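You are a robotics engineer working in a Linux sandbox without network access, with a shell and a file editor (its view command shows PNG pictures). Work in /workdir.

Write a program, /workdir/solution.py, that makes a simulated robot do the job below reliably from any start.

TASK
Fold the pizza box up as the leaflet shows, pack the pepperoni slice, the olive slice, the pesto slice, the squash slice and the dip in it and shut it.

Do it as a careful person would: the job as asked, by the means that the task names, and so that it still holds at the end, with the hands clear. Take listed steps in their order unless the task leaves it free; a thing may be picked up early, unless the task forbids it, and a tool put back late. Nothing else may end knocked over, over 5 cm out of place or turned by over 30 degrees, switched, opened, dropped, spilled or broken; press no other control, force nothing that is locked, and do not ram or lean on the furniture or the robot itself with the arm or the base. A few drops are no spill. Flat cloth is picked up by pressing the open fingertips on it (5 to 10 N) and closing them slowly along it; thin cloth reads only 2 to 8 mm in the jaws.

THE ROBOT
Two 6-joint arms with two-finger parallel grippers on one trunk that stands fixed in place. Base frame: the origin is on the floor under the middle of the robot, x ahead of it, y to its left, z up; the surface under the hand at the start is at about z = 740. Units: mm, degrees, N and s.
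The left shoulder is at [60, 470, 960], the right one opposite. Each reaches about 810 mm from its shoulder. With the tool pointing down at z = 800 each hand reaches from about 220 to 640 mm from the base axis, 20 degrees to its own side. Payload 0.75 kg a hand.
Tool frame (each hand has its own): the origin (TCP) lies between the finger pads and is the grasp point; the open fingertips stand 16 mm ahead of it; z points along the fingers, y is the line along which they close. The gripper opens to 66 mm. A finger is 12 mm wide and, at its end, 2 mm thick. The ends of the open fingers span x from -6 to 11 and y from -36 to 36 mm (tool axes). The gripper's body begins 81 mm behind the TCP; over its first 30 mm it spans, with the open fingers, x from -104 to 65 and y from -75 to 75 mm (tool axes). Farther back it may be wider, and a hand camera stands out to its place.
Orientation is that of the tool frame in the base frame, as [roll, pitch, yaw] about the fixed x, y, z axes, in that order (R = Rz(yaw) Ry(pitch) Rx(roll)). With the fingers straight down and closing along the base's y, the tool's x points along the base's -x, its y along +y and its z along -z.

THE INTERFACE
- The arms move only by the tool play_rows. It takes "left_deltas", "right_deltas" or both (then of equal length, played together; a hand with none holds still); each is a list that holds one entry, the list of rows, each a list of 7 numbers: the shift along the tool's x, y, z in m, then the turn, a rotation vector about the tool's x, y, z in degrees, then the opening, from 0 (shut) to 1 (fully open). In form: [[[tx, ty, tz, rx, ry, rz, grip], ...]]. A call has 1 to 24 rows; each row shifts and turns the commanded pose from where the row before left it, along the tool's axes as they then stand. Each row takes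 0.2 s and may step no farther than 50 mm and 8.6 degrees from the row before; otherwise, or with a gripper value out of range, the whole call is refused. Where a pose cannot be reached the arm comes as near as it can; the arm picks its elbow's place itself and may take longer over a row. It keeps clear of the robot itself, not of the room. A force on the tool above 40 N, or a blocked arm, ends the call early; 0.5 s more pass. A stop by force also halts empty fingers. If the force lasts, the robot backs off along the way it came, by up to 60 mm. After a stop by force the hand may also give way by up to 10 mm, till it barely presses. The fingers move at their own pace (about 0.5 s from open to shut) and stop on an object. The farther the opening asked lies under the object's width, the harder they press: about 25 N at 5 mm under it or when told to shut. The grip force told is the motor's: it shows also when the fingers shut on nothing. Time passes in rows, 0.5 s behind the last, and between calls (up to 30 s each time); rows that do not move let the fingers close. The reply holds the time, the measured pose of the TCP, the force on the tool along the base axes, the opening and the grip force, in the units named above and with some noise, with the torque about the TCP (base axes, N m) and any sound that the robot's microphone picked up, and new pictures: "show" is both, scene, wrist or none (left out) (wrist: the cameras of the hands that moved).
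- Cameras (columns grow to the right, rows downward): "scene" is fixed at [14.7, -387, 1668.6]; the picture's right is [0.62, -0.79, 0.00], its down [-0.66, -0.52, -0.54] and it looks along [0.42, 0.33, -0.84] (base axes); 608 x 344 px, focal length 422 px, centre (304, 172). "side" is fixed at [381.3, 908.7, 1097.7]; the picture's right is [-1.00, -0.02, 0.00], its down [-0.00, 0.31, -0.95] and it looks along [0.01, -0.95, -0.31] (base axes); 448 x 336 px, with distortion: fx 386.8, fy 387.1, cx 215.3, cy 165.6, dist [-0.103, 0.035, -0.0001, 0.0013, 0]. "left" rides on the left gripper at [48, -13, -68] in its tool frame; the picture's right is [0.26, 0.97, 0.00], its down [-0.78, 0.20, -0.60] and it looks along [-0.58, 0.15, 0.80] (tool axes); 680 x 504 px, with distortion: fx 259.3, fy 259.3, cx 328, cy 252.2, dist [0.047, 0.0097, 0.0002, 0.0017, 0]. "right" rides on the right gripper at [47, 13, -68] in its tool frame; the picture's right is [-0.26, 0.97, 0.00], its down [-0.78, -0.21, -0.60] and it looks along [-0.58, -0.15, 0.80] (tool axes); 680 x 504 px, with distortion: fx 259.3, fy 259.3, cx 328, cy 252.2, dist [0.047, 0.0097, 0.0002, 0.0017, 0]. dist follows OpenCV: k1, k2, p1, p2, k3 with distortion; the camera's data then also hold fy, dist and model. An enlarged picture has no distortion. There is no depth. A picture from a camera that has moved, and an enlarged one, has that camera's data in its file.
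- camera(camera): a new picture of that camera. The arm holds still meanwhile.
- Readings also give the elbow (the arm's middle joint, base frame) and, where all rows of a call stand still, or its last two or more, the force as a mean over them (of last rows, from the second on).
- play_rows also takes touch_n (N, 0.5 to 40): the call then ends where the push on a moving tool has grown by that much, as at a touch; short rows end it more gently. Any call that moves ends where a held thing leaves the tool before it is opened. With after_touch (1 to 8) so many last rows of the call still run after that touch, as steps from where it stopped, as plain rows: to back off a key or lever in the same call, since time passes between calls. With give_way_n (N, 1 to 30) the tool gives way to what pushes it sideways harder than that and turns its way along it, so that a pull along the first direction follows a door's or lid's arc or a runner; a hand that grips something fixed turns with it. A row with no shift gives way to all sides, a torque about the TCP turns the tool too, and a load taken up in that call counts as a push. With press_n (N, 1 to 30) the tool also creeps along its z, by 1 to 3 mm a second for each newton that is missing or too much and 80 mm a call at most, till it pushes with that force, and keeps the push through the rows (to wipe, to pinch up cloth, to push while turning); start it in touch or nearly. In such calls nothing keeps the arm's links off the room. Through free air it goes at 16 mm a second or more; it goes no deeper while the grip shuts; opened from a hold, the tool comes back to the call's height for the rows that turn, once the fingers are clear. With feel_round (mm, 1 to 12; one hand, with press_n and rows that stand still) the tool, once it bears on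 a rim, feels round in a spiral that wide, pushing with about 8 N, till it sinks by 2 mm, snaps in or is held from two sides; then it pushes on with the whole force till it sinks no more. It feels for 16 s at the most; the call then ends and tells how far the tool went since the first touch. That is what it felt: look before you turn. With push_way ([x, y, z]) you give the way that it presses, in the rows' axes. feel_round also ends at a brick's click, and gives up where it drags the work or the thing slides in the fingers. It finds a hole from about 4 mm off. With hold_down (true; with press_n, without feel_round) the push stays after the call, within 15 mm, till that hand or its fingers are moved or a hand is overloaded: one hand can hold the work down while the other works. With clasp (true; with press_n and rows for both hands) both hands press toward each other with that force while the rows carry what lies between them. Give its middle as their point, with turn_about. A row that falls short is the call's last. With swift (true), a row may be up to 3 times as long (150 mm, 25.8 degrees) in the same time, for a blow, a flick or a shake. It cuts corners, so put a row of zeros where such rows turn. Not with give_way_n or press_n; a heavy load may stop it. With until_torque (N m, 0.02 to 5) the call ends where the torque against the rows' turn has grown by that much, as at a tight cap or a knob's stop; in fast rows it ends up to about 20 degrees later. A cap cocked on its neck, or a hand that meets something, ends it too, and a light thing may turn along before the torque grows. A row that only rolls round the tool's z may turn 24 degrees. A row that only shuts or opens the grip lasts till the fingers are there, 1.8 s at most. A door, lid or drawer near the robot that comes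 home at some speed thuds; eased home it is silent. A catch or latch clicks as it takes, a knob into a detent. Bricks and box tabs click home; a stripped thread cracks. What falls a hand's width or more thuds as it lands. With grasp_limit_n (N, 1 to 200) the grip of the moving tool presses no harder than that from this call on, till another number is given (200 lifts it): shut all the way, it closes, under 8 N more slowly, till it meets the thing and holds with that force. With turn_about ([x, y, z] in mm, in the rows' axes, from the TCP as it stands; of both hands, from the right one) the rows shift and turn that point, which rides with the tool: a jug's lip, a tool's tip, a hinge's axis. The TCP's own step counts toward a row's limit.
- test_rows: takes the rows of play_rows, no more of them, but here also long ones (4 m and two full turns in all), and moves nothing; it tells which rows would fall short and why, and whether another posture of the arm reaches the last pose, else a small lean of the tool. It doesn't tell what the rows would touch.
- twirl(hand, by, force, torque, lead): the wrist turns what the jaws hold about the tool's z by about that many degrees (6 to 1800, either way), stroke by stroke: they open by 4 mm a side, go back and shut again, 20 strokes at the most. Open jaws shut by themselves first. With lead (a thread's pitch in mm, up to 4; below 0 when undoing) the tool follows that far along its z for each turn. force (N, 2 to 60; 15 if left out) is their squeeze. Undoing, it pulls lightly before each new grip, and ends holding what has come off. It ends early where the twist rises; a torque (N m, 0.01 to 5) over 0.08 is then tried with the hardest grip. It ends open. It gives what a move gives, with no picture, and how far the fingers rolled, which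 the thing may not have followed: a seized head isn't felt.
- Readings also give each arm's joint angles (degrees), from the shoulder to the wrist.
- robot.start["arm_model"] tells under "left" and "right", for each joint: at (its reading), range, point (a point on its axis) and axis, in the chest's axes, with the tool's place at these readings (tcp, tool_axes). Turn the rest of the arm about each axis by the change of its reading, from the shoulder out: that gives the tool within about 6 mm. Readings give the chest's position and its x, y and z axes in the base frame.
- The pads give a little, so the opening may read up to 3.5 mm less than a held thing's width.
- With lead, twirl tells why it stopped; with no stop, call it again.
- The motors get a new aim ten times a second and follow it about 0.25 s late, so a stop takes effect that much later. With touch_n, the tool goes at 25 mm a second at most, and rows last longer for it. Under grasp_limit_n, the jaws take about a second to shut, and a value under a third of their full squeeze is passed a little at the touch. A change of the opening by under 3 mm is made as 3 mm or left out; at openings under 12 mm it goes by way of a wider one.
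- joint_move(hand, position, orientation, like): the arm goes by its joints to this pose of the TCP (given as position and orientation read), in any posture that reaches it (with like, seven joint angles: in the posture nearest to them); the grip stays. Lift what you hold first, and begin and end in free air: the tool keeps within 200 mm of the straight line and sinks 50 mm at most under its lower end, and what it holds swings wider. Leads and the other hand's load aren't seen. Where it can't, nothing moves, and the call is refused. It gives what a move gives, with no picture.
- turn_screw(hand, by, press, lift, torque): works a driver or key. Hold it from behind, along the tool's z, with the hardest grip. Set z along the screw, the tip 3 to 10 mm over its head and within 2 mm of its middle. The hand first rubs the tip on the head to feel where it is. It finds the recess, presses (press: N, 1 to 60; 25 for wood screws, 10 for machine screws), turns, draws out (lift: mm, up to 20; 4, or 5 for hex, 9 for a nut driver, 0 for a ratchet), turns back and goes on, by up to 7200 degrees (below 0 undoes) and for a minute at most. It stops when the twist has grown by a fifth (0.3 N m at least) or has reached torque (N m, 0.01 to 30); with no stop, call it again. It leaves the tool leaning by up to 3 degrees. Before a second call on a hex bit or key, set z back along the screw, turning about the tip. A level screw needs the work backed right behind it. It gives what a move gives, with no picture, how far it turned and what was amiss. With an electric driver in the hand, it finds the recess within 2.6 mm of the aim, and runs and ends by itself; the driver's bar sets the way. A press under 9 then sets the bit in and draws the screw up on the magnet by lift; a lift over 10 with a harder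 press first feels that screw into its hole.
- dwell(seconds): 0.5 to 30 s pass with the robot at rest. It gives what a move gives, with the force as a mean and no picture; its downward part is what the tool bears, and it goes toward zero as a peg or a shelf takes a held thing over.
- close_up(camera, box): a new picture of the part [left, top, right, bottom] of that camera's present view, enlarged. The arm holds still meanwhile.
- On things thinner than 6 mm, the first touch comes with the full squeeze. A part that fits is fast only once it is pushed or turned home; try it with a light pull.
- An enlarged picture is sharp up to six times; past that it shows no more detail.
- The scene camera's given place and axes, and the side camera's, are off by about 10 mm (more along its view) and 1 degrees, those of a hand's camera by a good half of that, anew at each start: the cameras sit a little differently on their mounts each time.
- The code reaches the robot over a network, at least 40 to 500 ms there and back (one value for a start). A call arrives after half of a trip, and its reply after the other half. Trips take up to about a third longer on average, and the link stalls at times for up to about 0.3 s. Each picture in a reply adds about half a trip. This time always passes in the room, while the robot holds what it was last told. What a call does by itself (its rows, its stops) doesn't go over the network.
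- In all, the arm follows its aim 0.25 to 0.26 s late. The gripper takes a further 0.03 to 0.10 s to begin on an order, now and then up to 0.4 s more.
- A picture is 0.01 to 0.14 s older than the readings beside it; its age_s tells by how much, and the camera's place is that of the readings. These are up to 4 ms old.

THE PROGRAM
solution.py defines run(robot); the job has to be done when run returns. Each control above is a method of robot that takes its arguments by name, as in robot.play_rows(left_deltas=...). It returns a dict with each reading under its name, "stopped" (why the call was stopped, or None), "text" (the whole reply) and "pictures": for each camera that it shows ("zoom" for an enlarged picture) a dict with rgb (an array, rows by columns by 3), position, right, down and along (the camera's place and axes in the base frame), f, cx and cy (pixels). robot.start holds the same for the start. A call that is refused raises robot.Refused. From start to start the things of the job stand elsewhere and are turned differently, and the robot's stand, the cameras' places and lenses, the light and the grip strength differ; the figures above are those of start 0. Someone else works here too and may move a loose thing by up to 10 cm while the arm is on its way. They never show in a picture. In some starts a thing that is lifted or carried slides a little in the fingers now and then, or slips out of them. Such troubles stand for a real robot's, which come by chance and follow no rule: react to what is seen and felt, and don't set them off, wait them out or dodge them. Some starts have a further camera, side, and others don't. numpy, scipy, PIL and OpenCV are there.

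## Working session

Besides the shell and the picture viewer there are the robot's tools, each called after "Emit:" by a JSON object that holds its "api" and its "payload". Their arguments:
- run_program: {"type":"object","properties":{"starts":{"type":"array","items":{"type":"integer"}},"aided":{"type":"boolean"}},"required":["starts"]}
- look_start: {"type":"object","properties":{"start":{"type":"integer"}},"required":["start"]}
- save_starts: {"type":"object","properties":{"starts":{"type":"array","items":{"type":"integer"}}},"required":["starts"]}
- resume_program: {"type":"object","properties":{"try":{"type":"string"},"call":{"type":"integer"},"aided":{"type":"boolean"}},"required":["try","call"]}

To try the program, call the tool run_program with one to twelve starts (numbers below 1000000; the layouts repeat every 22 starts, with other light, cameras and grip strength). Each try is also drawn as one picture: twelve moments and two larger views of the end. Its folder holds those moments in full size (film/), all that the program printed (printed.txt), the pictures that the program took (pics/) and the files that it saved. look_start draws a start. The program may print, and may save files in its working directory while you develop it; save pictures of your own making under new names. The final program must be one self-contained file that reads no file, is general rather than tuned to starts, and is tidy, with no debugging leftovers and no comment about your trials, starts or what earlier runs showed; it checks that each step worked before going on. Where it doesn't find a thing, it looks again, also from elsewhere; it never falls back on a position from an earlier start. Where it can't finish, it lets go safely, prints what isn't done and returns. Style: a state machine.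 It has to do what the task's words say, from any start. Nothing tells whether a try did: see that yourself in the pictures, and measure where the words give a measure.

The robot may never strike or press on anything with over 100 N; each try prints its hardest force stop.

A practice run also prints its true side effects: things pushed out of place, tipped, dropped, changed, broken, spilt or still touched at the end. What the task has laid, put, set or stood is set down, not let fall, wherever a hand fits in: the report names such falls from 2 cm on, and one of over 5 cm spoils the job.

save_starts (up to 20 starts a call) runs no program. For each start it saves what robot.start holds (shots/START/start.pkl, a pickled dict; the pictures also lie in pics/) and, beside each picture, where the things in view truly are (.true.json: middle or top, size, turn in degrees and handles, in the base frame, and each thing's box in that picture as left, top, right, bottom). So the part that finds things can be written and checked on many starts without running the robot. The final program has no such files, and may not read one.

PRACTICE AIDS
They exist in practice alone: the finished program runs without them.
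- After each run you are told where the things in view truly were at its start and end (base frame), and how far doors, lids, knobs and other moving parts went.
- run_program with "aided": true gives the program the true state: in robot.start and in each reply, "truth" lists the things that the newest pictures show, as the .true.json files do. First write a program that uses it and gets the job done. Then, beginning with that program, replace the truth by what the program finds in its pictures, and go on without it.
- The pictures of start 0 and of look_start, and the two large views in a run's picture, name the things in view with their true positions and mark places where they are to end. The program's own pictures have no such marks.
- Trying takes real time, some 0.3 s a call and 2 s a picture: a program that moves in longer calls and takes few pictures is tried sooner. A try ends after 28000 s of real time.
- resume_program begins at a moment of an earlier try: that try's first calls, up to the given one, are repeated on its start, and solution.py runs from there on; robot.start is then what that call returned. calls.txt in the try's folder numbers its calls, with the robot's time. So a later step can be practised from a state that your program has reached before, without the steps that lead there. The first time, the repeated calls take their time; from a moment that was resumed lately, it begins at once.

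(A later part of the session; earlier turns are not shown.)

```bash
cd /workdir; sed -n 470,900p solution.py
```

```text
def way(point, axes, gap=OPEN, finger=0, load=(0, 0, 0), jaw=None):
    """A waypoint: one fingertip (+1, -1; 0 is their middle) is at `point` and pushes with `load`."""
    point = np.array(point, float)
    return Way(point - finger * gap / 2 * axes[:, 1], axes, gap if jaw is None else jaw, np.array(load, float), point)


def between(a, b, share):
    mixed = [x + (y - x) * share for x, y in zip(a, b)]
    mixed[1] = a.axes @ turn(turn_of(a.axes.T @ b.axes) * share)
    return Way(*mixed)


def raised(target, height):
    """The waypoint without load, at this height or its own if that is greater."""
    return way([*target.tip[:2], max(target.tip[2], height)], target.axes, target.jaw)


def tcp_of(target):
    return Frame(target.axes, target.tip - target.axes @ TCP_TO_TIP)


def read_frame(reply, hand):
    axes = Rotation.from_euler("xyz", reply[hand + "_orientation"], degrees=True).as_matrix()
    return Frame(axes, reply[hand + "_position"])


class Arm:
    """One arm, with the offsets of its joints, and aims that allow for their friction and give."""

    def __init__(self, name, start):
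        self.name, self.side = name, -1.0 if name == "left" else 1.0
        model = start["arm_model"][name]
        self.shoulder = np.array(start["chest position"]) + model["point"][1]
        self.limits = np.array(model["range"])[MOVING_JOINTS].T + [[1], [-1]]
        self.offsets, self.sense, self.lever = np.zeros(6), np.zeros(6), np.ones(6)
        self.lag = np.stack([SAG, FRICTION], 1)
        self.doubt = [np.diag([0.2**2, (0.4 * friction)**2]) for friction in FRICTION]
        self.mount = self.given_mount = read_frame(start, name).inverse @ Picture(start["pictures"][name]).frame
        self.command = read_frame(start, name)
        self.read(start)
        self.stay()

    def stay(self):
        """Plan on from where the hand now is."""
        self.wanted, self.goal = self.joints, way(self.tip(), self.tcp.axes, self.gap)

    def read(self, reply):
        told = np.array(reply[self.name + "_joint angles"])[MOVING_JOINTS]
        self.joints = joints_for(self.shoulder, self.side, read_frame(reply, self.name), told)
        self.gap, self.squeeze = reply[self.name + "_gripper_width"], reply[self.name + "_grip_force"]

    def chain(self, joints):
        return chain(self.shoulder, self.side, joints)

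    @property
    def tcp(self):
        return self.chain(self.joints + self.offsets)[0]

    def tip(self, finger=0):
        return self.tcp(TCP_TO_TIP + [0, finger * self.gap / 2, 0])

    def solve(self, target):
        joints = joints_for(self.shoulder, self.side, tcp_of(target), self.wanted + self.offsets)
        return np.clip(joints - self.offsets, *self.limits)

    def way_at(self, joints, jaw):
        tcp = self.chain(joints + self.offsets)[0]
        return way(tcp(TCP_TO_TIP), tcp.axes, jaw)

    def aim(self, target):
        """The pose to command so that the hand gets to this waypoint."""
        joints = self.solve(target)
        _, points, ways = self.chain(joints + self.offsets)
        torque, before = ((np.cross(w.contact - points, w.load) * ways).sum(1) / 1000 for w in (target, self.goal))
        moving = np.abs(joints - self.wanted).max() > 0.02
        self.sense = np.clip(self.sense + (joints - self.wanted if moving else (torque - before) / STIFFNESS) / 0.25, -1, 1)
        self.wanted, self.goal = joints, target
        self.lever[1] = norm((points[3] - self.shoulder)[:2]) / 400
        lag = self.lever * (self.lag[:, 0] + self.lag[:, 1] * self.sense)
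        return self.chain(np.clip(joints + lag + torque / STIFFNESS, *self.limits))[0]

    def learn(self):
        """Refine each joint's sag and friction from where the arm came to rest in free air."""
        error = self.wanted - self.joints
        for k in np.flatnonzero(np.abs(self.sense) == 1):
            effect, doubt = self.lever[k] * np.array([1, self.sense[k]]), self.doubt[k] + np.diag([0.1**2, 0])
            gain = doubt @ effect / (effect @ doubt @ effect + 0.1**2)
            self.lag[k] += gain * np.clip(error[k], -1, 1)
            self.doubt[k] = doubt - np.outer(gain, effect @ doubt)
        self.sense = np.where(np.abs(error) > 0.06, np.sign(error), self.sense)

    @property
    def miss(self):
        return norm(self.tip() - self.goal.tip)

    def row(self, pose, jaw):
        step = self.command.inverse @ pose
        self.command = pose
        return [round(float(x), 9) for x in (*step.origin / 1000, *turn_of(step.axes), np.clip(jaw / OPEN, 0, 1))]


class Rig:
    """Both arms and the cameras."""

    def __init__(self, robot):
        self.robot = robot
        self.left, self.right = Arm("left", robot.start), Arm("right", robot.start)
        self.arms = {"left": self.left, "right": self.right}
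        self.gains = {name: white_balance(Picture(robot.start["pictures"][name])) for name in ("scene", *self.arms)}

    def take(self, reply):
        for arm in self.arms.values():
            arm.read(reply)
        return reply

    def move(self, paths, step=25.0, swing=6.0, rest=0, by_joints=False, **options):
        """Move arms through lists of waypoints (`paths` maps arm to list), the lists in step with each other."""
        poses = {arm: [(arm.command, arm.goal.jaw)] for arm in paths}
        for k in range(max(map(len, paths.values()))):
            legs = {arm: (arm.goal, path[min(k, len(path) - 1)], arm.wanted) for arm, path in paths.items()}
            count = max(max(norm(b.tip - a.tip) / step, norm(turn_of(a.axes.T @ b.axes)) / swing, norm(b.load - a.load) / 5,
                            np.abs(arm.solve(b) - joints).max() / 8 * by_joints, 1) for arm, (a, b, joints) in legs.items())
            count = int(np.ceil(count - 1e-6))
            for arm, (a, b, joints) in legs.items():
                end = arm.solve(b)
                for share in np.arange(1, count + 1) / count:
                    target = between(a, b, share)
                    if by_joints and share < 1:
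                        target = arm.way_at(joints + (end - joints) * share, target.jaw)
                    poses[arm].append((arm.aim(target), target.jaw))
        return self.play(poses, rest, options)

    def play(self, poses, rest, options):
        """Send each arm's list of (pose, jaw) as rows of a permitted size."""
        rows = {arm: [] for arm in poses}
        for k in range(1, len(next(iter(poses.values())))):
            steps = {arm: path[k - 1][0].inverse @ path[k][0] for arm, path in poses.items()}
            count = int(max(max(norm(s.origin) / 48, norm(turn_of(s.axes)) / 8.4) for s in steps.values())) + 1
            for arm, s in steps.items():
                rows[arm] += [(poses[arm][k - 1][0] @ Frame(turn(turn_of(s.axes) * share), s.origin * share), poses[arm][k][1])
                              for share in np.arange(1, count + 1) / count]
        rows = {arm: path + path[-1:] * rest for arm, path in rows.items()}
        for k in range(0, len(next(iter(rows.values()))), 24):
            deltas = {arm.name + "_deltas": [[arm.row(*row) for row in path[k:k + 24]]] for arm, path in rows.items()}
            reply = self.take(self.robot.play_rows(**deltas, **options))
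            if reply["stopped"] or "out of reach" in reply["text"]:
                for arm in rows:
                    arm.command = read_frame(reply, arm.name) if reply["stopped"] else arm.command
                    arm.stay()
                raise Trouble(f"a move was cut short: {reply['stopped'] or 'out of reach'}")
        return reply

    def wait(self, seconds):
        self.take(self.robot.dwell(seconds=seconds))

    def jump(self, arm, target):
        """Go to a waypoint in free air by a move that also sets the commanded pose anew."""
        arm.wanted, arm.sense = arm.solve(target), np.zeros(6)
        arm.command = arm.aim(target)
        angles = Rotation.from_matrix(arm.command.axes).as_euler("xyz", degrees=True)
        self.take(self.robot.joint_move(hand=arm.name, position=arm.command.origin.tolist(), orientation=angles.tolist(),
                                        like=np.insert(arm.wanted, 2, 0).tolist()))

    def withdraw(self):
        """Let go with both hands, draw them back along their fingers and lift them."""
        for _ in range(3):
            paths = {}
            for arm in self.arms.values():
                arm.stay()
                axes, jaw = arm.goal.axes, min(OPEN, arm.gap + 20 * (arm.squeeze > 2))
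                back = way(arm.tip() - 50 * axes[:, 2] * (arm.tip()[2] < TABLE_Z + 180), axes, jaw)
                paths[arm] = [arm.goal] + [way(arm.tip(), axes, jaw)] * 3 + [back, raised(back, TABLE_Z + 150)]
            with suppress(Trouble):
                self.move(paths, step=15, rest=1)
                break
        for arm in self.arms.values():
            self.jump(arm, arm.goal)

    def travel(self, targets, height=100.0):
        """Take hands (`targets` maps arm to waypoint) up to a clear height, across and down."""
        top = TABLE_Z + height
        paths = {arm: [raised(arm.goal, top), raised(target, top), target] for arm, target in targets.items()
                 if not all(map(np.allclose, target, arm.goal))}
        if paths:
            self.move(paths, step=40, swing=8, rest=1, by_joints=True)
            self.check(*paths)

    def check(self, *arms):
        for arm in arms:
            if arm.miss > 25:
                raise Trouble(f"the {arm.name} hand did not get to its place")
            arm.learn()

    def settle(self, arm, within=1.0):
        for _ in range(3):
            if arm.miss > within:
                self.move({arm: [arm.goal]}, rest=1)
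                self.check(arm)

    def picture(self, camera, frame=None):
        return Picture(self.robot.camera(camera=camera)["pictures"][camera], frame, self.gains[camera])

    def look(self, arm):
        picture = self.picture(arm.name, arm.tcp @ arm.mount)
        picture.block_fingers(arm.mount, arm.gap)
        return picture


# ------------------------------------------------------------- calibration

# Left-hand views of the blank: x, y, height, facing, tilted toward, tilt.  The right hand's are mirrored.
SURVEY = ((290, 40, 290, 0, 0, 0), (330, 130, 110, -45, 150, 15), (420, 230, 130, -100, -30, 15),
          (320, 250, 140, -70, 60, 25), (480, 130, 100, -125, -50, 20), (400, 30, 120, 60, -80, 25))
PARKED = (330, 330, 200, -20, 0, 0)


def station(arm, x, y, height, facing, toward, tilt):
    mirror = -arm.side
    return way([x, mirror * y, TABLE_Z + height], hand_axes(mirror * facing, mirror * toward, tilt))


class Survey:
    """Views of the flat blank, which give the joints' offsets, the cameras' mounts and the blank's place."""

    def __init__(self, arms, place):
        self.arms, self.views, self.rough, self.place = arms, [], place, place
        self.mounts = {arm: (np.zeros(6), np.diag(1 / np.square([0.5] * 3 + [5.0] * 3))) for arm in arms}
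        self.x = np.zeros(3 + 12 * len(arms))

    def add(self, arm, joints, picture):
        self.views.append([arm, joints, picture, None])
        self.mounts[arm] = fit_mount([p for a, _, p, _ in self.views if a is arm], arm.given_mount)
        self.match(self.views[-1], 4.0)
        self.solve()

    def match(self, view, doubt):
        arm, joints, picture, _ = view
        picture.frame = arm.chain(joints + arm.offsets)[0] @ arm.mount
        starts = [(self.place, guess) for guess in np.vstack([np.zeros(3), np.eye(3) * doubt, -np.eye(3) * doubt])]
        fit = best_fit(fit_box(picture, place, {}, (4, 15), reaches=(30, 20, 12, 8, 4, 3, 3), guess=guess)
                       for place, guess in starts + [(search_blank(picture), ())])
        view[3] = None
        if fit and len(fit.agree) > max(40, len(fit.expected) / 2):
            noise = np.linalg.inv(fit.information)[:6, :6] + np.diag(np.square([0.12] * 3 + [0.6] * 3))
            view[3] = fit.seen.inverse @ picture.frame, np.linalg.cholesky(np.linalg.inv(noise)).T

    def unpack(self, x):
        own = {arm: x[3 + 12 * k:15 + 12 * k] for k, arm in enumerate(self.arms)}
        return own, corrected(self.rough, [0, 0, *x[:3], 0])

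    def misfits(self, x):
        """How far each view lies from the model, in units of its own noise."""
        own, place = self.unpack(x)
        rows = []
        for arm, joints, _, (in_box, weight) in (view for view in self.views if view[3]):
            camera = arm.chain(joints + own[arm][:6])[0] @ corrected(arm.given_mount, own[arm][6:])
            found = place @ in_box
            rows.append(weight @ np.concatenate([turn_of(camera.axes @ found.axes.T), camera.origin - found.origin]))
        return np.reshape(rows, (-1, 6))

    def solve(self):
        def residual(x, trust):
            terms = [x[:3] / [3, 20, 20], (self.misfits(x) * trust[:, None]).ravel()]
            for arm, y in self.unpack(x)[0].items():
                terms += [y[:6] / 2.5, np.linalg.cholesky(self.mounts[arm][1]).T @ (y[6:] - self.mounts[arm][0])]
            return np.concatenate(terms)

        for tolerance in (30, 6, 2, 2):
            trust = 1 / np.sqrt(1 + np.mean(self.misfits(self.x)**2, 1) / tolerance**2)
            self.x = least_squares(residual, self.x, args=(trust,), method="lm", max_nfev=80).x
        own, self.place = self.unpack(self.x)
        for arm, y in own.items():
            arm.offsets, arm.mount = y[:6], corrected(arm.given_mount, y[6:])
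            arm.goal = arm.way_at(arm.wanted, arm.goal.jaw)

    def finish(self):
        """Match all views anew; returns how many of each arm's views agree with the result."""
        for view in self.views:
            self.match(view, 1.0)
        self.solve()
        good = np.mean(self.misfits(self.x)**2, 1) < 6
        owners = [view[0] for view in self.views if view[3]]
        return {arm: sum(ok for ok, owner in zip(good, owners) if owner is arm) for arm in self.arms}


# ----------------------------------------------------------------- folding

OUTER, INNER_FINGER = 1, -1
HOLD_N, PINCH_N, SLIDE_N = 18.0, 16.0, 10.0
TABLE_FRICTION = 0.42
KEPT_SHARE, SPRING = 0.6, 14.0  # a crease keeps this share of its fold beyond so many degrees
CREASE_STIFFNESS = 2.0  # N mm per degree, of a crease as long as the box


class Stance:
    """How a hand stands to a crease: x points out along the flat flap, y along the crease, z up."""

    def __init__(self, box, point, outward, facing, pitch=0.0):
        self.frame = box @ Frame(rot_z(outward), [*point, 0])
        facing = wrap(facing - outward)
        self.axes, self.outer = hand_axes(facing, facing + 180, pitch), -np.sign(facing)
        self.corner = 5 * abs(sin(pitch))

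    def at(self, finger, x, z, roll=0.0, gap=OPEN, load=(0, 0, 0), y=0.0, jaw=None):
        """A waypoint for the outer or inner fingertip; a positive roll leans the hand outward."""
        return way(self.frame([x, y, z + self.corner]), self.frame.axes @ rot_y(roll) @ self.axes, gap,
                   finger * self.outer, self.frame.axes @ load, jaw)

    def tip(self, arm, finger):
        return self.frame.inverse(arm.tip(finger * self.outer)) - [0, 0, self.corner]


def away(arm):
    """The facing that turns a hand's bulky side away from the other hand."""
    return -90.0 * arm.side


def slide(rig, start, end, front):
    """Move the box between two places, the left fingertips pressed on its lid and the right ones at v = `front`."""
    back = max(((0, 255, 0), (70, 255, 0), (70, 170, 0)), key=lambda spot: min(start(spot)[0], 320))
    spots = {rig.left: np.array(back, float), rig.right: np.array([0, front, 0.0])}
    feet = np.vstack([spot + block_corners((180, 140, 0))[::2] for spot in spots.values()])
    middle = feet.mean(0)

    def at(arm, box, height=0.0, load=(0, 0, 0)):
        return way(box(spots[arm] + UP * (CARD / 2 + 2 + height)), hand_axes(away(arm), 70 * arm.side, 25), 3, load=load)

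    def pulls(a, b):
        """Each hand's share of the table's friction on the way from one place to the next."""
        ways = b(feet) - a(feet)
        friction = TABLE_FRICTION * SLIDE_N / 4 * ways / (np.linalg.norm(ways, axis=1)[:, None] + 0.05)
        torque = np.cross(a(feet) - a(middle), friction).sum(0)
        levers = {arm: a(spot) - a(middle) for arm, spot in spots.items()}
        return {arm: (friction.sum(0) + np.cross(torque, lever) / (lever @ lever)) / 2 for arm, lever in levers.items()}

    rig.travel({arm: at(arm, start, 60) for arm in spots})
    rig.move({arm: [at(arm, start, 6), at(arm, start), at(arm, start, load=-SLIDE_N * UP)] for arm in spots}, step=15)
    places = [corrected(start, [0, 0, share * wrap(end.yaw - start.yaw), *share * (end.origin - start.origin)])
              for share in np.linspace(0, 1, 6)]
    loads = [pulls(a, b) for a, b in zip(places, places[1:])]
    rig.move({arm: [at(arm, place, load=load[arm] - SLIDE_N * UP) for place, load in zip(places, loads[:1] + loads)]
              for arm in spots}, step=10, rest=2)
    left, right = (arm.tip() for arm in spots)
    was, now = (np.degrees(np.arctan2(y, x)) for x, y, _ in (spots[rig.left] - spots[rig.right], left - right))
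    axes = rot_z(now - was)
    rig.move({arm: [way(arm.tip() + UP * height, arm.goal.axes, 3) for height in (0, 30)] for arm in spots})
    return Frame(axes, [*((left + right) / 2 - axes @ middle)[:2], FLOOR_Z])


def pinch_up(rig, arm, stance, width, angle, squeeze):
    """Lift a flat flap by its edge, against the other fingertip pressed down behind the crease.

    The outer fingertip starts on the table; the hand rolls its weight onto the inner one while it closes.
    An edge that lies on the table slips early, so it is first lifted a little and eased down again:
    it then hovers, and the second pinch gets under it.
    """
    table, down, span = -CARD / 2, np.array([0, 0, -1.0]), min(OPEN, width + 16)
    rig.travel({arm: stance.at(OUTER, width + 5, 15, 4, span)}, 0)
    rig.settle(arm)
    for folds in ((3, 6, 8, 6, 3, 1, 0, -1), range(4, angle + 1, 4)):
        path = [stance.at(OUTER, width + out, table, 3.5, span, force * down)
                for out, force in ((3.5, 0), (3.5, 4), (-1, 4), (-1, PINCH_N))]
        for k in range(1, 8):
            roll, jaw = 3.5 - 0.55 * k, span - 2.4 * k
            gap = max(jaw, span - 8)
            path.append(stance.at(OUTER, width - 2, max(table, CARD / 2 - gap * sin(roll)), roll, gap, PINCH_N * down, jaw=jaw))
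        rig.move({arm: path}, step=6, rest=1, grasp_limit_n=10)
        pivot, gap = stance.tip(arm, INNER_FINGER)[0], arm.gap
        if arm.squeeze > 3:
            path = []
            for fold in folds:
                x, z = gap - width + width * cos(fold), width * sin(fold)
                roll = -np.degrees(np.arctan2(z, x))
                path.append(stance.at(INNER_FINGER, pivot, CARD / 2, roll, np.hypot(x, z), PINCH_N * down, jaw=gap - 12))
            rig.move({arm: path}, grasp_limit_n=squeeze)
        rig.move({arm: [stance.at(INNER_FINGER, pivot, CARD / 2, roll, gap, jaw=arm.goal.jaw),
                        stance.at(INNER_FINGER, pivot, 4, roll, span), stance.at(INNER_FINGER, pivot, 5, roll, span)]})
    rig.move({arm: [stance.at(INNER_FINGER, pivot, 35, roll / 2)]}, step=15, swing=8)


def push_arc(stance, width, roll, fold, loaded=True):
    """The waypoint at which the outer finger holds a flap at this angle."""
    face, radius = 82.0 - roll, width - 16
    along, normal = np.array([cos(fold), 0, sin(fold)]), np.array([-sin(fold), 0, cos(fold)])
    if fold < face:
        under = min((width * sin(fold) + CARD / 2) / sin(face), 4 + 12 * fold / face)
        tip, radius = width * along - under * np.array([cos(face), 0, sin(face)]), width
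    else:
        tip = radius * along - CARD / 2 * normal
    load = CREASE_STIFFNESS * (0.4 * fold + 8) / radius * normal - 3 * max(0, 1 - fold / face) * along
    return stance.at(OUTER, tip[0], tip[2], roll, load=load * loaded)


def push_over(rig, arm, stance, width, roll, start, deepest, linger=0):
    """Get a fingertip under a flap that is raised by `start` or more and fold it over; returns how far it went."""
    first = push_arc(stance, width, roll, start, loaded=False)
    x, _, z = stance.frame.inverse(first.contact) - [0, 0, stance.corner]
    on_table = np.array([0, 0, -3.0 * (z < 1)])
    outside = max(x, width * cos(start) - (width * sin(start) - z) * sin(roll)) + 10
    rig.move({arm: [stance.at(OUTER, outside, z + 30, roll)]}, step=30, swing=8)
    path = [stance.at(OUTER, outside, z, roll, load=on_table), stance.at(OUTER, x + 2, z, roll, load=on_table)]
    path += [push_arc(stance, width, roll, fold) for fold in np.linspace(start, deepest, int((deepest - start) / 8) + 2)]
    rig.move({arm: path}, step=8, rest=1)
    if linger:
        rig.wait(linger)
    x, _, z = stance.tip(arm, OUTER)
    reached = np.degrees(np.arctan2(z, x)) + np.degrees(CARD / 2 / np.hypot(x, z))
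    path = [push_arc(stance, width, roll, fold, fold > 100) for fold in np.linspace(deepest, 80, 5)[1:]]
    rig.move({arm: path + [stance.at(OUTER, 20, width, roll), stance.at(OUTER, 25, width + 20, roll)]})
    return reached


def ear_point(end, fold, radius, off):
    """A point beside an ear, and the ear's outer normal; `end` is the sign of y toward which it sticks out."""
    along, normal = np.array([-sin(fold), end * cos(fold), 0]), np.array([cos(fold), end * sin(fold), 0])
    return radius * along + off * normal, normal


def start_ear(rig, arm, stance, end, start):
    """Push an ear round with the outer fingertip, low down so that its wall stays upright."""
    def at(fold, clear=0.0, z=8.0):
        (x, y, _), normal = ear_point(end, fold, 42, clear + 1 + 5 * sin(fold))
        return stance.at(OUTER, x, z, 12, load=-normal * (clear == 0) * (0.4 * fold + 8) / 42, y=y)

    path = [at(start, 28, 65), at(start, 10)] + [at(fold) for fold in np.linspace(start, 115, 9)[1:]]
    rig.move({arm: path}, step=12)
    rig.move({arm: [at(80, 1), at(50, 8), at(45, 8, 65)]}, step=20)


def wrap_ear(rig, arm, stance, end, start, linger):
```

```bash
cd /workdir; sed -n 900,1330p solution.py
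```

```text
def wrap_ear(rig, arm, stance, end, start, linger):
    """Sweep the inner finger round a half-folded ear, then squeeze the ear against its wall."""
    radius, height = 38.0, 22.0

    def at(fold, clear=0.0, z=height):
        (x, y, _), normal = ear_point(end, fold, radius, clear + np.interp(fold, [100, 165], [11, 1]))
        gap = np.clip(8 - x, 30 if fold < 100 else 16, OPEN)
        return stance.at(INNER_FINGER, x, z, 0, gap, -normal * (clear == 0) * (0.4 * fold + 8) / radius, y)

    path = [at(start, 10, 70), at(start, 10)] + [at(fold) for fold in np.linspace(start, 150, 7)[1:]]
    rig.move({arm: path[:4]}, step=12)
    rig.move({arm: path[4:]}, step=8)
    rig.move({arm: [stance.at(OUTER, CARD / 2, height, 0, 15, y=-end * radius)]}, step=12, rest=5 * linger, grasp_limit_n=12)
    rig.move({arm: [at(135), at(110, 0.1), at(85, 2), at(75, 4), at(75, 4, 70)]}, step=15)


def raise_front(rig, arm, stance):
    """Wedge the outer finger under the inner wall's raised edge and stand the front wall up."""
    roll = 35
    rig.move({arm: [stance.at(OUTER, 116, 25, roll), stance.at(OUTER, 116, 8, roll)]}, step=30, swing=8, rest=1)
    rig.settle(arm)
    rig.move({arm: [stance.at(OUTER, 114, 1.5, roll), stance.at(OUTER, 98, 1.5, roll)]}, step=6)
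    path = [stance.at(OUTER, 85, 4, roll, load=(-1, 0, 0)), stance.at(OUTER, 50, 7, roll, load=(-1, 0, 1))]
    for fold in np.arange(20, 93, 12):
        normal = np.array([-sin(fold), 0, cos(fold)])
        path.append(stance.at(OUTER, 38 * cos(fold) + 1, 38 * sin(fold), np.interp(fold, [20, 92], [roll, 15]),
                              load=CREASE_STIFFNESS * (0.4 * fold + 8) / 38 * normal))
    rig.move({arm: path}, step=8, rest=2)
    rig.move({arm: [stance.at(OUTER, 25, 30, 25), stance.at(OUTER, 50, 30, 30), stance.at(OUTER, 85, 70, 20),
                    stance.at(OUTER, 90, 115, 20)]})


def brace_wall(rig, arm, stance, force):
    """Press one fingertip on the floor and draw a side wall upright with the other."""
    roll, load = -6.5, (0, 0, -force)
    rig.travel({arm: stance.at(INNER_FINGER, -47, 62, roll)}, 85)
    rig.move({arm: [stance.at(INNER_FINGER, -49, 25, roll), stance.at(INNER_FINGER, -54, 5, roll),
                    stance.at(INNER_FINGER, -54, CARD / 2, roll), stance.at(INNER_FINGER, -54, CARD / 2, roll, load=load)]}, step=15)
    rig.move({arm: [stance.at(INNER_FINGER, -54, CARD / 2, roll, 55, load, jaw=46)]}, rest=4, grasp_limit_n=5)


def unbrace_wall(rig, arm, stance):
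    rig.move({arm: [stance.at(INNER_FINGER, -54, CARD / 2, -6.5, 55), stance.at(INNER_FINGER, -54, 4, -6.5),
                    stance.at(INNER_FINGER, -49, 20, -3), stance.at(INNER_FINGER, -47, 70, 0)]})


def crease_moment(fold):
    """What a crease as long as the box takes at this angle when it is first folded, in N mm."""
    return np.interp(fold, [0, 15, 40, 90], [0, 150, 150, 90])


def roll_inner_wall(rig, arm, stance, start):
    """Push the inner wall over the top and down with the inner finger, and squeeze it against the front wall."""
    def at(front, top, inner, radius, roll):
        angles = np.cumsum([front, top, inner])
        normal = np.array([-sin(angles[2]), 0, cos(angles[2])])
        x, _, z = [50.5, 5.8, radius] @ np.stack([cos(angles), 0 * angles, sin(angles)], 1) - normal
        x += 2 * np.clip((200 - angles[2]) / 40, 0, 1)
        gap = np.clip((8 - x) / cos(roll), 14, OPEN) if inner > 25 else OPEN
        moment = crease_moment(inner) if inner > 25 else 20 if top < 10 else crease_moment(top) * radius / (radius + 5)
        return stance.at(INNER_FINGER, x, z, roll, gap, normal * moment / radius)

    stages = ((90, 8, 10, 16, 20), (92, 20, 18, 16, 20), (92, 40, 20, 16, 20), (92, 60, 20, 17, 20),
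              (92, 80, 22, 18, 20), (91, 98, 24, 19, 18),
              (90, 98, 35, 20, 15), (90, 98, 48, 21, 12), (90, 95, 60, 22, 8), (90, 92, 75, 23, 4))
    outside = 50.5 * cos(start[0]) + 57 * cos(sum(start)) + 16
    path = [stance.at(INNER_FINGER, outside, z, 20) for z in (110, 66)] + [at(*stage) for stage in stages]
    for target in path:
        rig.move({arm: [target]}, step=10)
    rig.move({arm: [double_wall(stance, 0)]}, rest=8, grasp_limit_n=20)


def double_wall(stance, jaw, roll=0.0):
    """The waypoint at which the fingers lie either side of the doubled front wall."""
    return stance.at(0, -2.9, 26, roll, max(jaw, 7), jaw=jaw)


def square_wall(rig, arm, stance):
    """Push a side wall upright, so that it settles as steeply as its crease allows."""
    rig.travel({arm: stance.at(OUTER, 24, 62, 0, 60)}, 80)
    rig.move({arm: [stance.at(OUTER, 22, 30, 0, 60), stance.at(OUTER, -1.5, 30, 0, 60, (-1.5, 0, 0))]}, step=15)
    rig.move({arm: [stance.at(OUTER, 18, 30, 0, 60), stance.at(OUTER, 18, 70, 0, 60)]}, step=10)


WALL_HEIGHT, LID_LENGTH = 50.8, 183.0


def lift_lid(rig, arm, stance, flap):
    """Take the lid by its flap and lift it so far that the back crease keeps it off the table."""
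    def at(lift, jaw, radius=22.0):
        lean, reach = min(lift + flap, 120), WALL_HEIGHT + LID_LENGTH
        return stance.at(0, reach * cos(lift) + radius * cos(lean), reach * sin(lift) + radius * sin(lean), 90 - lean, jaw)

    rig.travel({arm: at(0, 36, 70)}, 85)
    rig.move({arm: [at(0, 36)]}, step=15)
    rig.move({arm: [at(0, 0)]}, rest=5, grasp_limit_n=12)
    rig.move({arm: [at(lift, 0) for lift in range(5, 56, 5)]})
    rig.wait(8)
    rig.move({arm: [at(lift, 0) for lift in (48, 40, 32, 24, 18)] + [at(18, 36)] * 3 + [at(18, 36, 70)]})


def behind_lid(stance, wall, lid, radius, off=0.0, force=0.0):
    """The waypoint at which the shut fingertips bear on the lid's outer face, `radius` from the lid's crease."""
    along, normal = np.array([cos(wall + lid), 0, sin(wall + lid)]), np.array([-sin(wall + lid), 0, cos(wall + lid)])
    x, _, z = WALL_HEIGHT * np.array([cos(wall), 0, sin(wall)]) + radius * along - (CARD / 2 + 2 + off) * normal
    return stance.at(0, x, z, 45, 3, force * normal)


def stand_lid_up(rig, arm, stance, wall):
    """Get the shut fingertips under the lid's far end, and push it up till the back wall stands against the ears."""
    outside, under = behind_lid(stance, wall, 0, 225, 12), behind_lid(stance, wall, 0, 158, 22)
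    rig.travel({arm: raised(outside, TABLE_Z + 15)}, 135)
    rig.move({arm: [raised(target, TABLE_Z + 8) for target in (outside, under)]}, step=15)
    rig.move({arm: [behind_lid(stance, angle, 0, 158, force=0.8) for angle in np.linspace(wall, 90, 13)]
              + [behind_lid(stance, 90, 7, 155, force=0.8)]}, rest=5)


def let_lid_down(rig, arm, stance):
    rig.move({arm: [behind_lid(stance, wall, 0, 158) for wall in range(84, 19, -8)] + [behind_lid(stance, 20, 0, 230, 10)]})


def on_lid(stance, lid, force=1.0):
    """The waypoint at which the shut fingertips hold the lid at this angle to the upright back wall."""
    return behind_lid(stance, 90, lid, np.interp(lid, [7, 65], [155, 130]), force=force)


def on_front_wall(box, lean, height=0.0, force=0.0, v=-91.0):
    """The waypoint at which the open fingertips stand on the front wall, the hand leaning to the front."""
    axes = box.axes @ hand_axes(-90, 90, lean)
    return way(box([0, v, WALL_HEIGHT + CARD / 2 + height]) + 5 * axes[:, 0], axes, load=-force * UP)


# ---------------------------------------------------------------- the food

BOARD, SLICE, TUB = (300.0, 176.0, 10.0), (70.0, 52.0, 18.0), (51.0, 51.0, 21.0)
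CRUST, WOOD = (140, 80, 48), (135, 110, 85)
Food = namedtuple("Food", "size ground topping radii spots")
FOODS = {
    "pepperoni slice": Food(SLICE, (185, 130, 75), (120, 48, 45), (-1, 9.2), ((-13, 10), (16, 11), (-12, -12), (16, -10))),
    "olive slice": Food(SLICE, (165, 137, 90), (50, 44, 40), (2.2, 5.6),
                        ((-21, 14), (-6, 13), (9, 13), (20, 13), (-19, -1), (-5, 1), (9, -1), (23, 1),
                         (-21, -15), (-7, -16), (9, -14), (21, -14))),
    "pesto slice": Food(SLICE, (105, 117, 53), (188, 171, 140), (-1, 5.3), ((-13, 11), (14, 11), (-12, -10), (16, -9))),
    "squash slice": Food(SLICE, (182, 136, 68), (168, 87, 37), (-1, 6),
                         ((-20, 11), (0, 12), (21, 12), (-20, -12), (1, -12), (21, -11))),
    "dip": Food(TUB, WOOD, (208, 195, 175), (-1, 25.5), ((0, 0),)),
}
GRIP_HEIGHT = 4.5
MISFIT, HALF_HIDDEN = 0.58, 0.8  # the greatest misfit of a food in full view, and of one between the fingers
CAST = np.array([0.42, 0.6, 1.8])  # an overall shift of the tones by this much rules a match out


def tones(colours):
    """Red against green, green against blue, and brightness."""
    red, green, blue = np.moveaxis(np.log(np.asarray(colours, np.float32) + 8), -1, 0)
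    return np.stack([1.5 * (red - green), 1.5 * (green - blue), (red + green + blue) / 3], -1)


def top_view(food, cell):
    """How a food looks from above, long side along x."""
    half = np.array(food.size[:2]) / 2 + (5 if food.size == TUB else -1)
    points = grid(*half, cell)[..., :2]
    colours = np.full(points.shape[:2] + (3,), food.ground, np.float32)
    for spot in food.spots:
        distance = np.linalg.norm(points - spot, axis=-1)
        colours[(distance > food.radii[0]) & (distance < food.radii[1])] = food.topping
    if food.size == SLICE:
        colours[np.any(np.abs(points) > (31.7, 23.3), -1)] = CRUST
    return tones(cv2.GaussianBlur(colours, (0, 0), 2.0 / cell, borderType=cv2.BORDER_REPLICATE))


def match_food(picture, food, place, span, yaws, cell):
    """The best match for a food within `span` of a place under it: its misfit (0 is perfect) and its place."""
    look = top_view(food, cell)
    tone, (height, width) = look.mean((0, 1)), look.shape[:2]
    ramps = [ramp / np.sqrt(np.mean(ramp**2)) for ramp in np.float32(grid(width // 2, height // 2, 1)).transpose(2, 0, 1)[:2]]
    look -= tone
    look[..., 2] -= sum(ramp * np.mean(ramp * look[..., 2]) for ramp in ramps)
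    contrast = np.sqrt((look**2).sum(-1).mean())
    points = grid(span + width * cell / 2, span + height * cell / 2, cell) + UP * food.size[2]
    middles = np.s_[height // 2:-(height // 2), width // 2:-(width // 2)]
    best = (np.inf, place)

    def local_mean(image):
        return cv2.blur(image.astype(np.float32), (width, height))[middles]

    for yaw in yaws:
        frame = corrected(place, [0, 0, yaw, 0, 0, 0])
        ahead = picture.frame.inverse(frame(points))
        pixels = picture.project(ahead)
        shown = picture.shows(pixels) & (ahead[..., 2] > 30)
        image = (tones(cv2.GaussianBlur(picture.colours(pixels), (0, 0), 1.6 / cell)) - tone) * shown[..., None]
        cast = local_mean(image)
        shade = sum((cv2.matchTemplate(image[..., 2].copy(), ramp, cv2.TM_CCORR) / ramp.size)**2 for ramp in ramps)
        spread = np.sqrt(np.maximum(local_mean((image**2).sum(-1)) - (cast**2).sum(-1) - shade, 1e-4))
        likeness = cv2.matchTemplate(image, look, cv2.TM_CCORR) / (width * height * spread * contrast)
        misfit = 1 - likeness + ((cast / CAST)**2).sum(-1) + 0.3 * np.log(spread / contrast)**2 + 1 - local_mean(shown)
        at = np.unravel_index(np.argmin(misfit), misfit.shape)
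        if misfit[at] < best[0]:
            best = float(misfit[at]), Frame(frame.axes, frame(points[middles][at] * [1, 1, 0]))
    return best


def find_food(picture, food, place, span):
    """Search coarsely in all turns, then finely; returns the misfit and the place."""
    turns = ([0], [0]) if food.size == TUB else (range(-180, 180, 8), np.arange(-7.5, 8, 1.5))
    place = match_food(picture, food, place, span, turns[0], 2.0)[1]
    misfit, place = match_food(picture, food, place, 6, turns[1], 0.7)
    return misfit, Frame(rot_z(wrap(place.yaw, 180)), place.origin)


def search_board(picture):
    top = [block_corners(BOARD)[[1, 3, 7, 5]]]
    place = search(picture, top, Frame(origin=[430, -340, TABLE_Z]), (170, 130), range(-45, 46, 5))[1]
    return search(picture, top, place, (10, 10), range(-4, 5), 2.5)


def at_food(place, height, jaw=OPEN):
    """The waypoint at which the fingertips lie either side of a food, so far above what it stands on."""
    return way(place([-np.tan(np.radians(10)) * (height - 8), 0, height]), place.axes @ hand_axes(0, 0, 10), jaw)


def holds_food(arm):
    return 36 < arm.gap < 58


def set_food_down(rig, arm, place):
    rig.move({arm: [at_food(place, TABLE_Z + 72 - place.origin[2], 0), at_food(place, 30, 0)]}, step=15, swing=8, rest=1)
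    rig.settle(arm)
    rig.move({arm: [at_food(place, GRIP_HEIGHT - 1.5, 0)]}, step=6, rest=2)
    let_food_go(rig, arm, place)


def part_foods(rig, arm, gap, goal, width):
    """Lower the shut fingers into the gap between two foods and open them about `goal`."""
    rig.move({arm: [at_food(gap, 90, 0), at_food(gap, 28, 0)]}, rest=1)
    rig.settle(arm)
    rig.move({arm: [at_food(gap, 7, 0)] + [at_food(goal, 7, jaw) for jaw in (12, 20, 28)]}, step=6, rest=1)
    rig.settle(arm)
    rig.move({arm: [at_food(goal, 7, jaw) for jaw in (36, width)]}, rest=2)
    rig.move({arm: [at_food(goal, height, 30) for height in (7, 7, 60)]})


def let_food_go(rig, arm, place):
    rig.move({arm: [at_food(place, height, 61) for height in [GRIP_HEIGHT - 1.5] * 4 + [25, 85]]}, step=15)


# ------------------------------------------------------------------ the job

WALL_STATION = (400, 70)
MIDDLE_V = 3.0
SLOTS = {"pepperoni slice": (-45, 37), "olive slice": (-45, -37), "pesto slice": (35, 37), "squash slice": (35, -37)}
LOOKOUT = Frame(origin=[-45, -30, CARD / 2])
OVERVIEWS = ((300, 330, 190, 0, 0, 0), (400, 300, 190, 0, 0, 0), (320, 430, 190, 0, 0, 0), (310, 190, 190, 0, 0, 0),
             (300, 70, 190, 0, 0, 0))
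OVERLOOKS = ((290, 40, 290, 0, 0, 0), (300, 180, 270, -20, 0, 0))
WALL_CASES = {"front wall": (90, 45, 45, 55), "wall top": (90, 0, 45, 45), "inner wall": (90, 12, 12, 55)}
LID_CASES = {"back wall": (88, 88, 88, 35, 28), "lid": (92, 75, 50, 45, 0)}
DOUBLE_WALL = ("front wall", "wall top", "inner wall")
LATCHED = DOUBLE_WALL + ("far side", "near side", "far front ear", "near front ear")
SQUEEZES = (10, 12, 8, 13, 10, 6)

# A flap's crease and width; the left hand's facing, pitches, roll and viewpoint; where the right hand holds the box;
# the least angle at which the flap may rest, how far to fold it and for how long at each go; the box's station.
Flap = namedtuple("Flap", "point outward width facing pitch roll view hold least depths lingers station")
SIDE_FOLD, WING_FOLD = (79, (141,) * 4, (6, 10, 20, 30)), (86, (176,) * 4, (0, 0, 1, 2))
FLAPS = {
    "far side": Flap((91.3, 60), 0, 50.3, -90, (0, -18), 15, -30, (-12, -55), *SIDE_FOLD, (402, 70)),
    "near side": Flap((-91.3, 68), 180, 50.3, -90, (0, -8), 15, -30, (12, -55), *SIDE_FOLD, (422, 70)),
    "far wing": Flap((87.3, 285), 0, 43.0, -90, (0, -12), 15, -50, (-15, 168), *WING_FOLD, (398, -65)),
    "near wing": Flap((-87.3, 290), 180, 43.0, -90, (0, -4), 15, -50, (-5, 168), *WING_FOLD, (412, -65)),
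    "lid flap": Flap((0, 329.5), 90, 43.0, 0, (0, 0), 25, -30, (0, 168), 66, (137, 145, 153, 161), (0,) * 4, (402, -65)),
}


class Job:
    """The steps of the job, with what is known of the box."""

    def __init__(self, robot):
        self.rig = Rig(robot)
        self.left, self.right = self.rig.left, self.rig.right
        self.place, self.angles, self.latched = None, {}, False
        self.board, self.foods, self.set_down = None, {}, set()
        self.slots = {name: Frame(origin=[u, MIDDLE_V + v, CARD / 2]) for name, (u, v) in SLOTS.items()}
        self.slots["dip"] = Frame(rot_z(-90), [0, MIDDLE_V, CARD / 2])

    # -- seeing

    def without_board(self, picture):
        if self.board:
            picture.block(picture.frame.inverse(self.board(grid(BOARD[0] / 2 + 5, BOARD[1] / 2 + 5, 7.7).reshape(-1, 3) + 5 * UP)))
        return picture

    def see(self, arm, guesses, picture=None, moved=False):
        """Update the box from a picture; `guesses` maps creases to their angles in each case that may hold.

        Returns the box's frame as this hand has to take it.
        """
        picture = picture or self.without_board(self.rig.look(arm))
        places = [self.place]
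        if moved:
            places.append(search(picture, box_faces(self.angles), self.place, (130, 130), range(-40, 41, 4))[1])
        loose = [name for name, panel in PANELS.items() if panel.parent in guesses]
        hinges = {**{name: 1.5 for name in self.angles if not (self.latched and name in LATCHED)},
                  **{name: 5.0 for name in loose}, **{name: 12.0 for name in guesses}}
        cases = zip(*np.broadcast_arrays(*map(np.atleast_1d, guesses.values()))) if guesses else [()]
        options = [{**self.angles, **dict(zip(guesses, angles))} for angles in cases]
        fit = best_fit(fit_box(picture, place, angles, (0.3, 1.5), (3, 8), hinges, (24, 14, 8, 4, 3, 3))
                       for angles in options for place in places)
        if not fit or len(fit.agree) < max(20, 0.3 * len(fit.expected)):
            raise Trouble("the box is not where it was")
        self.place, self.angles = fit.place, fit.angles
        return fit.seen

    def locate(self, guesses):
        """Look for the box all round its last place, from one view after another."""
        for arm, view in product((self.left, self.right), OVERLOOKS):
            self.rig.travel({arm: station(arm, *view)}, view[2])
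            picture = self.without_board(self.rig.look(arm))
            self.rig.travel({arm: station(arm, *PARKED)}, view[2])
            with suppress(Trouble):
                return self.see(arm, guesses, picture, moved=True)
        raise Trouble("the box is nowhere to be seen")

    def find_board(self):
        self.park(self.left)
        for view in OVERVIEWS:
            self.rig.travel({self.right: station(self.right, *view)})
            picture = self.rig.look(self.right)
            for face in box_faces(self.angles):
                picture.block(picture.frame.inverse(self.place(face)))
            score, board = search_board(picture)
            if score > 0.5:
                self.board = board
                return True
        return False

    def in_box(self, place):
        return np.abs(self.place.inverse(place.origin)[:2]).max() < 90

    def standing(self, place):
        """The place, put at the height of what is under it: the box's floor, the board or the table."""
        on_board = np.all(np.abs(self.board.inverse(place.origin)[:2]) < np.array(BOARD[:2]) / 2)
        return Frame(place.axes, [*place.origin[:2], TABLE_Z + (CARD if self.in_box(place) else BOARD[2] * on_board)])

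    def spot(self, name, picture, near, span):
        """Look for a food in a picture; returns whether it is there."""
        food = FOODS[name]
        misfit, place = find_food(picture, food, near, span)
        if self.standing(place).origin[2] != near.origin[2]:
            misfit, place = find_food(picture, food, self.standing(place), 20)
        if self.in_box(place) and name not in self.set_down:
            on_slice = find_food(picture, food, place @ Frame(origin=SLICE[2] * UP), 24)
            if on_slice[0] < misfit + 0.1:
                misfit, place = on_slice
        if self.in_box(place) and food.size == TUB:
            place = Frame((self.place @ self.slots[name]).axes, place.origin)
        if misfit < MISFIT:
            self.foods[name] = place
        return misfit < MISFIT

    def hover_over(self, name):
        """Bring the right hand over a food, wherever it now is."""
        rig, arm = self.rig, self.right
        for view in (None,) + OVERVIEWS:
            if view:
                rig.travel({arm: station(arm, *view)})
                if not self.spot(name, rig.look(arm), Frame(origin=[420, -220, TABLE_Z + BOARD[2]]), 320):
                    continue
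            for _ in range(3):
                if name not in self.foods:
                    break
                last = self.foods.pop(name)
                rig.travel({arm: at_food(last, 85)}, 90)
                if self.spot(name, rig.look(arm), last, 130) and norm(self.foods[name].origin - last.origin) < 20:
                    return
        raise Trouble(f"the {name} is nowhere to be seen")

    def get_close_to(self, name):
        """Lower the open fingers to just above a food and make sure that it still lies between them."""
        rig, arm, last = self.rig, self.right, self.foods[name]
        rig.move({arm: [at_food(last, 30)]}, rest=1)
        rig.settle(arm)
        picture = rig.look(arm)
        misfit, place = find_food(picture, FOODS[name], last, 20)
        if misfit > HALF_HIDDEN or norm(place.origin - last.origin) > 6 or abs(wrap(place.yaw - last.yaw, 180)) > 8:
            raise Trouble(f"the {name} has been moved")
        return place

    # -- holding and moving the box

    def press_pose(self, arm, box, spot, height=0.0, load=(0, 0, 0)):
        facing, tilt = away(arm), 20.0 if arm is self.left else 30.0 if box([*spot, 0])[1] > -60 else 15.0
        return way(box([*spot, CARD / 2 + 5 * sin(tilt) + height]), box.axes @ hand_axes(facing, -facing, tilt), load=load)

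    def hold(self, arm, spot, force=HOLD_N):
        """Press the box onto the table, unless this hand does so already."""
        if not arm.goal.load.any():
            self.rig.travel({arm: self.press_pose(arm, self.place, spot, 60)})
            self.rig.move({arm: [self.press_pose(arm, self.place, spot, 6), self.press_pose(arm, self.place, spot),
                                 self.press_pose(arm, self.place, spot, load=-force * UP)]}, step=15)

    def let_go(self, arm):
        self.rig.move({arm: [raised(arm.goal, 0), raised(arm.goal, TABLE_Z + 70)]})

    def back_off(self, arm):
        self.let_go(arm)
        self.rig.move({arm: [way(arm.goal.tip + [0, -90 * arm.side, 30], arm.goal.axes)]}, step=40)

    def park(self, *arms):
        self.rig.travel({arm: station(arm, *PARKED) for arm in arms})

    def bring_to(self, point, slack=1.0):
        """Slide the box to where the hands can work on it, and square to the robot."""
        goal = Frame(origin=[*point, FLOOR_Z])

        def there(slack):
            return norm((goal.origin - self.place.origin) / [7, 15, 99]) < slack and abs(self.place.yaw) < 3.5 * slack

        for slides in range(5 * (not there(slack))):
            if slides:
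                front = -170 if self.angles.get("inner wall", 0) < 3 else -45
                self.place = slide(self.rig, self.place, goal, front)
            self.rig.travel({self.left: self.press_pose(self.left, self.place, (0, 60), 110),
                             self.right: station(self.right, *PARKED)})
            self.see(self.left, {}, moved=True)
            if there(max(slack, 0.5 * slides)):
                break
        if not there(max(slack, 2)):
            raise Trouble("the box does not slide to its place")
```

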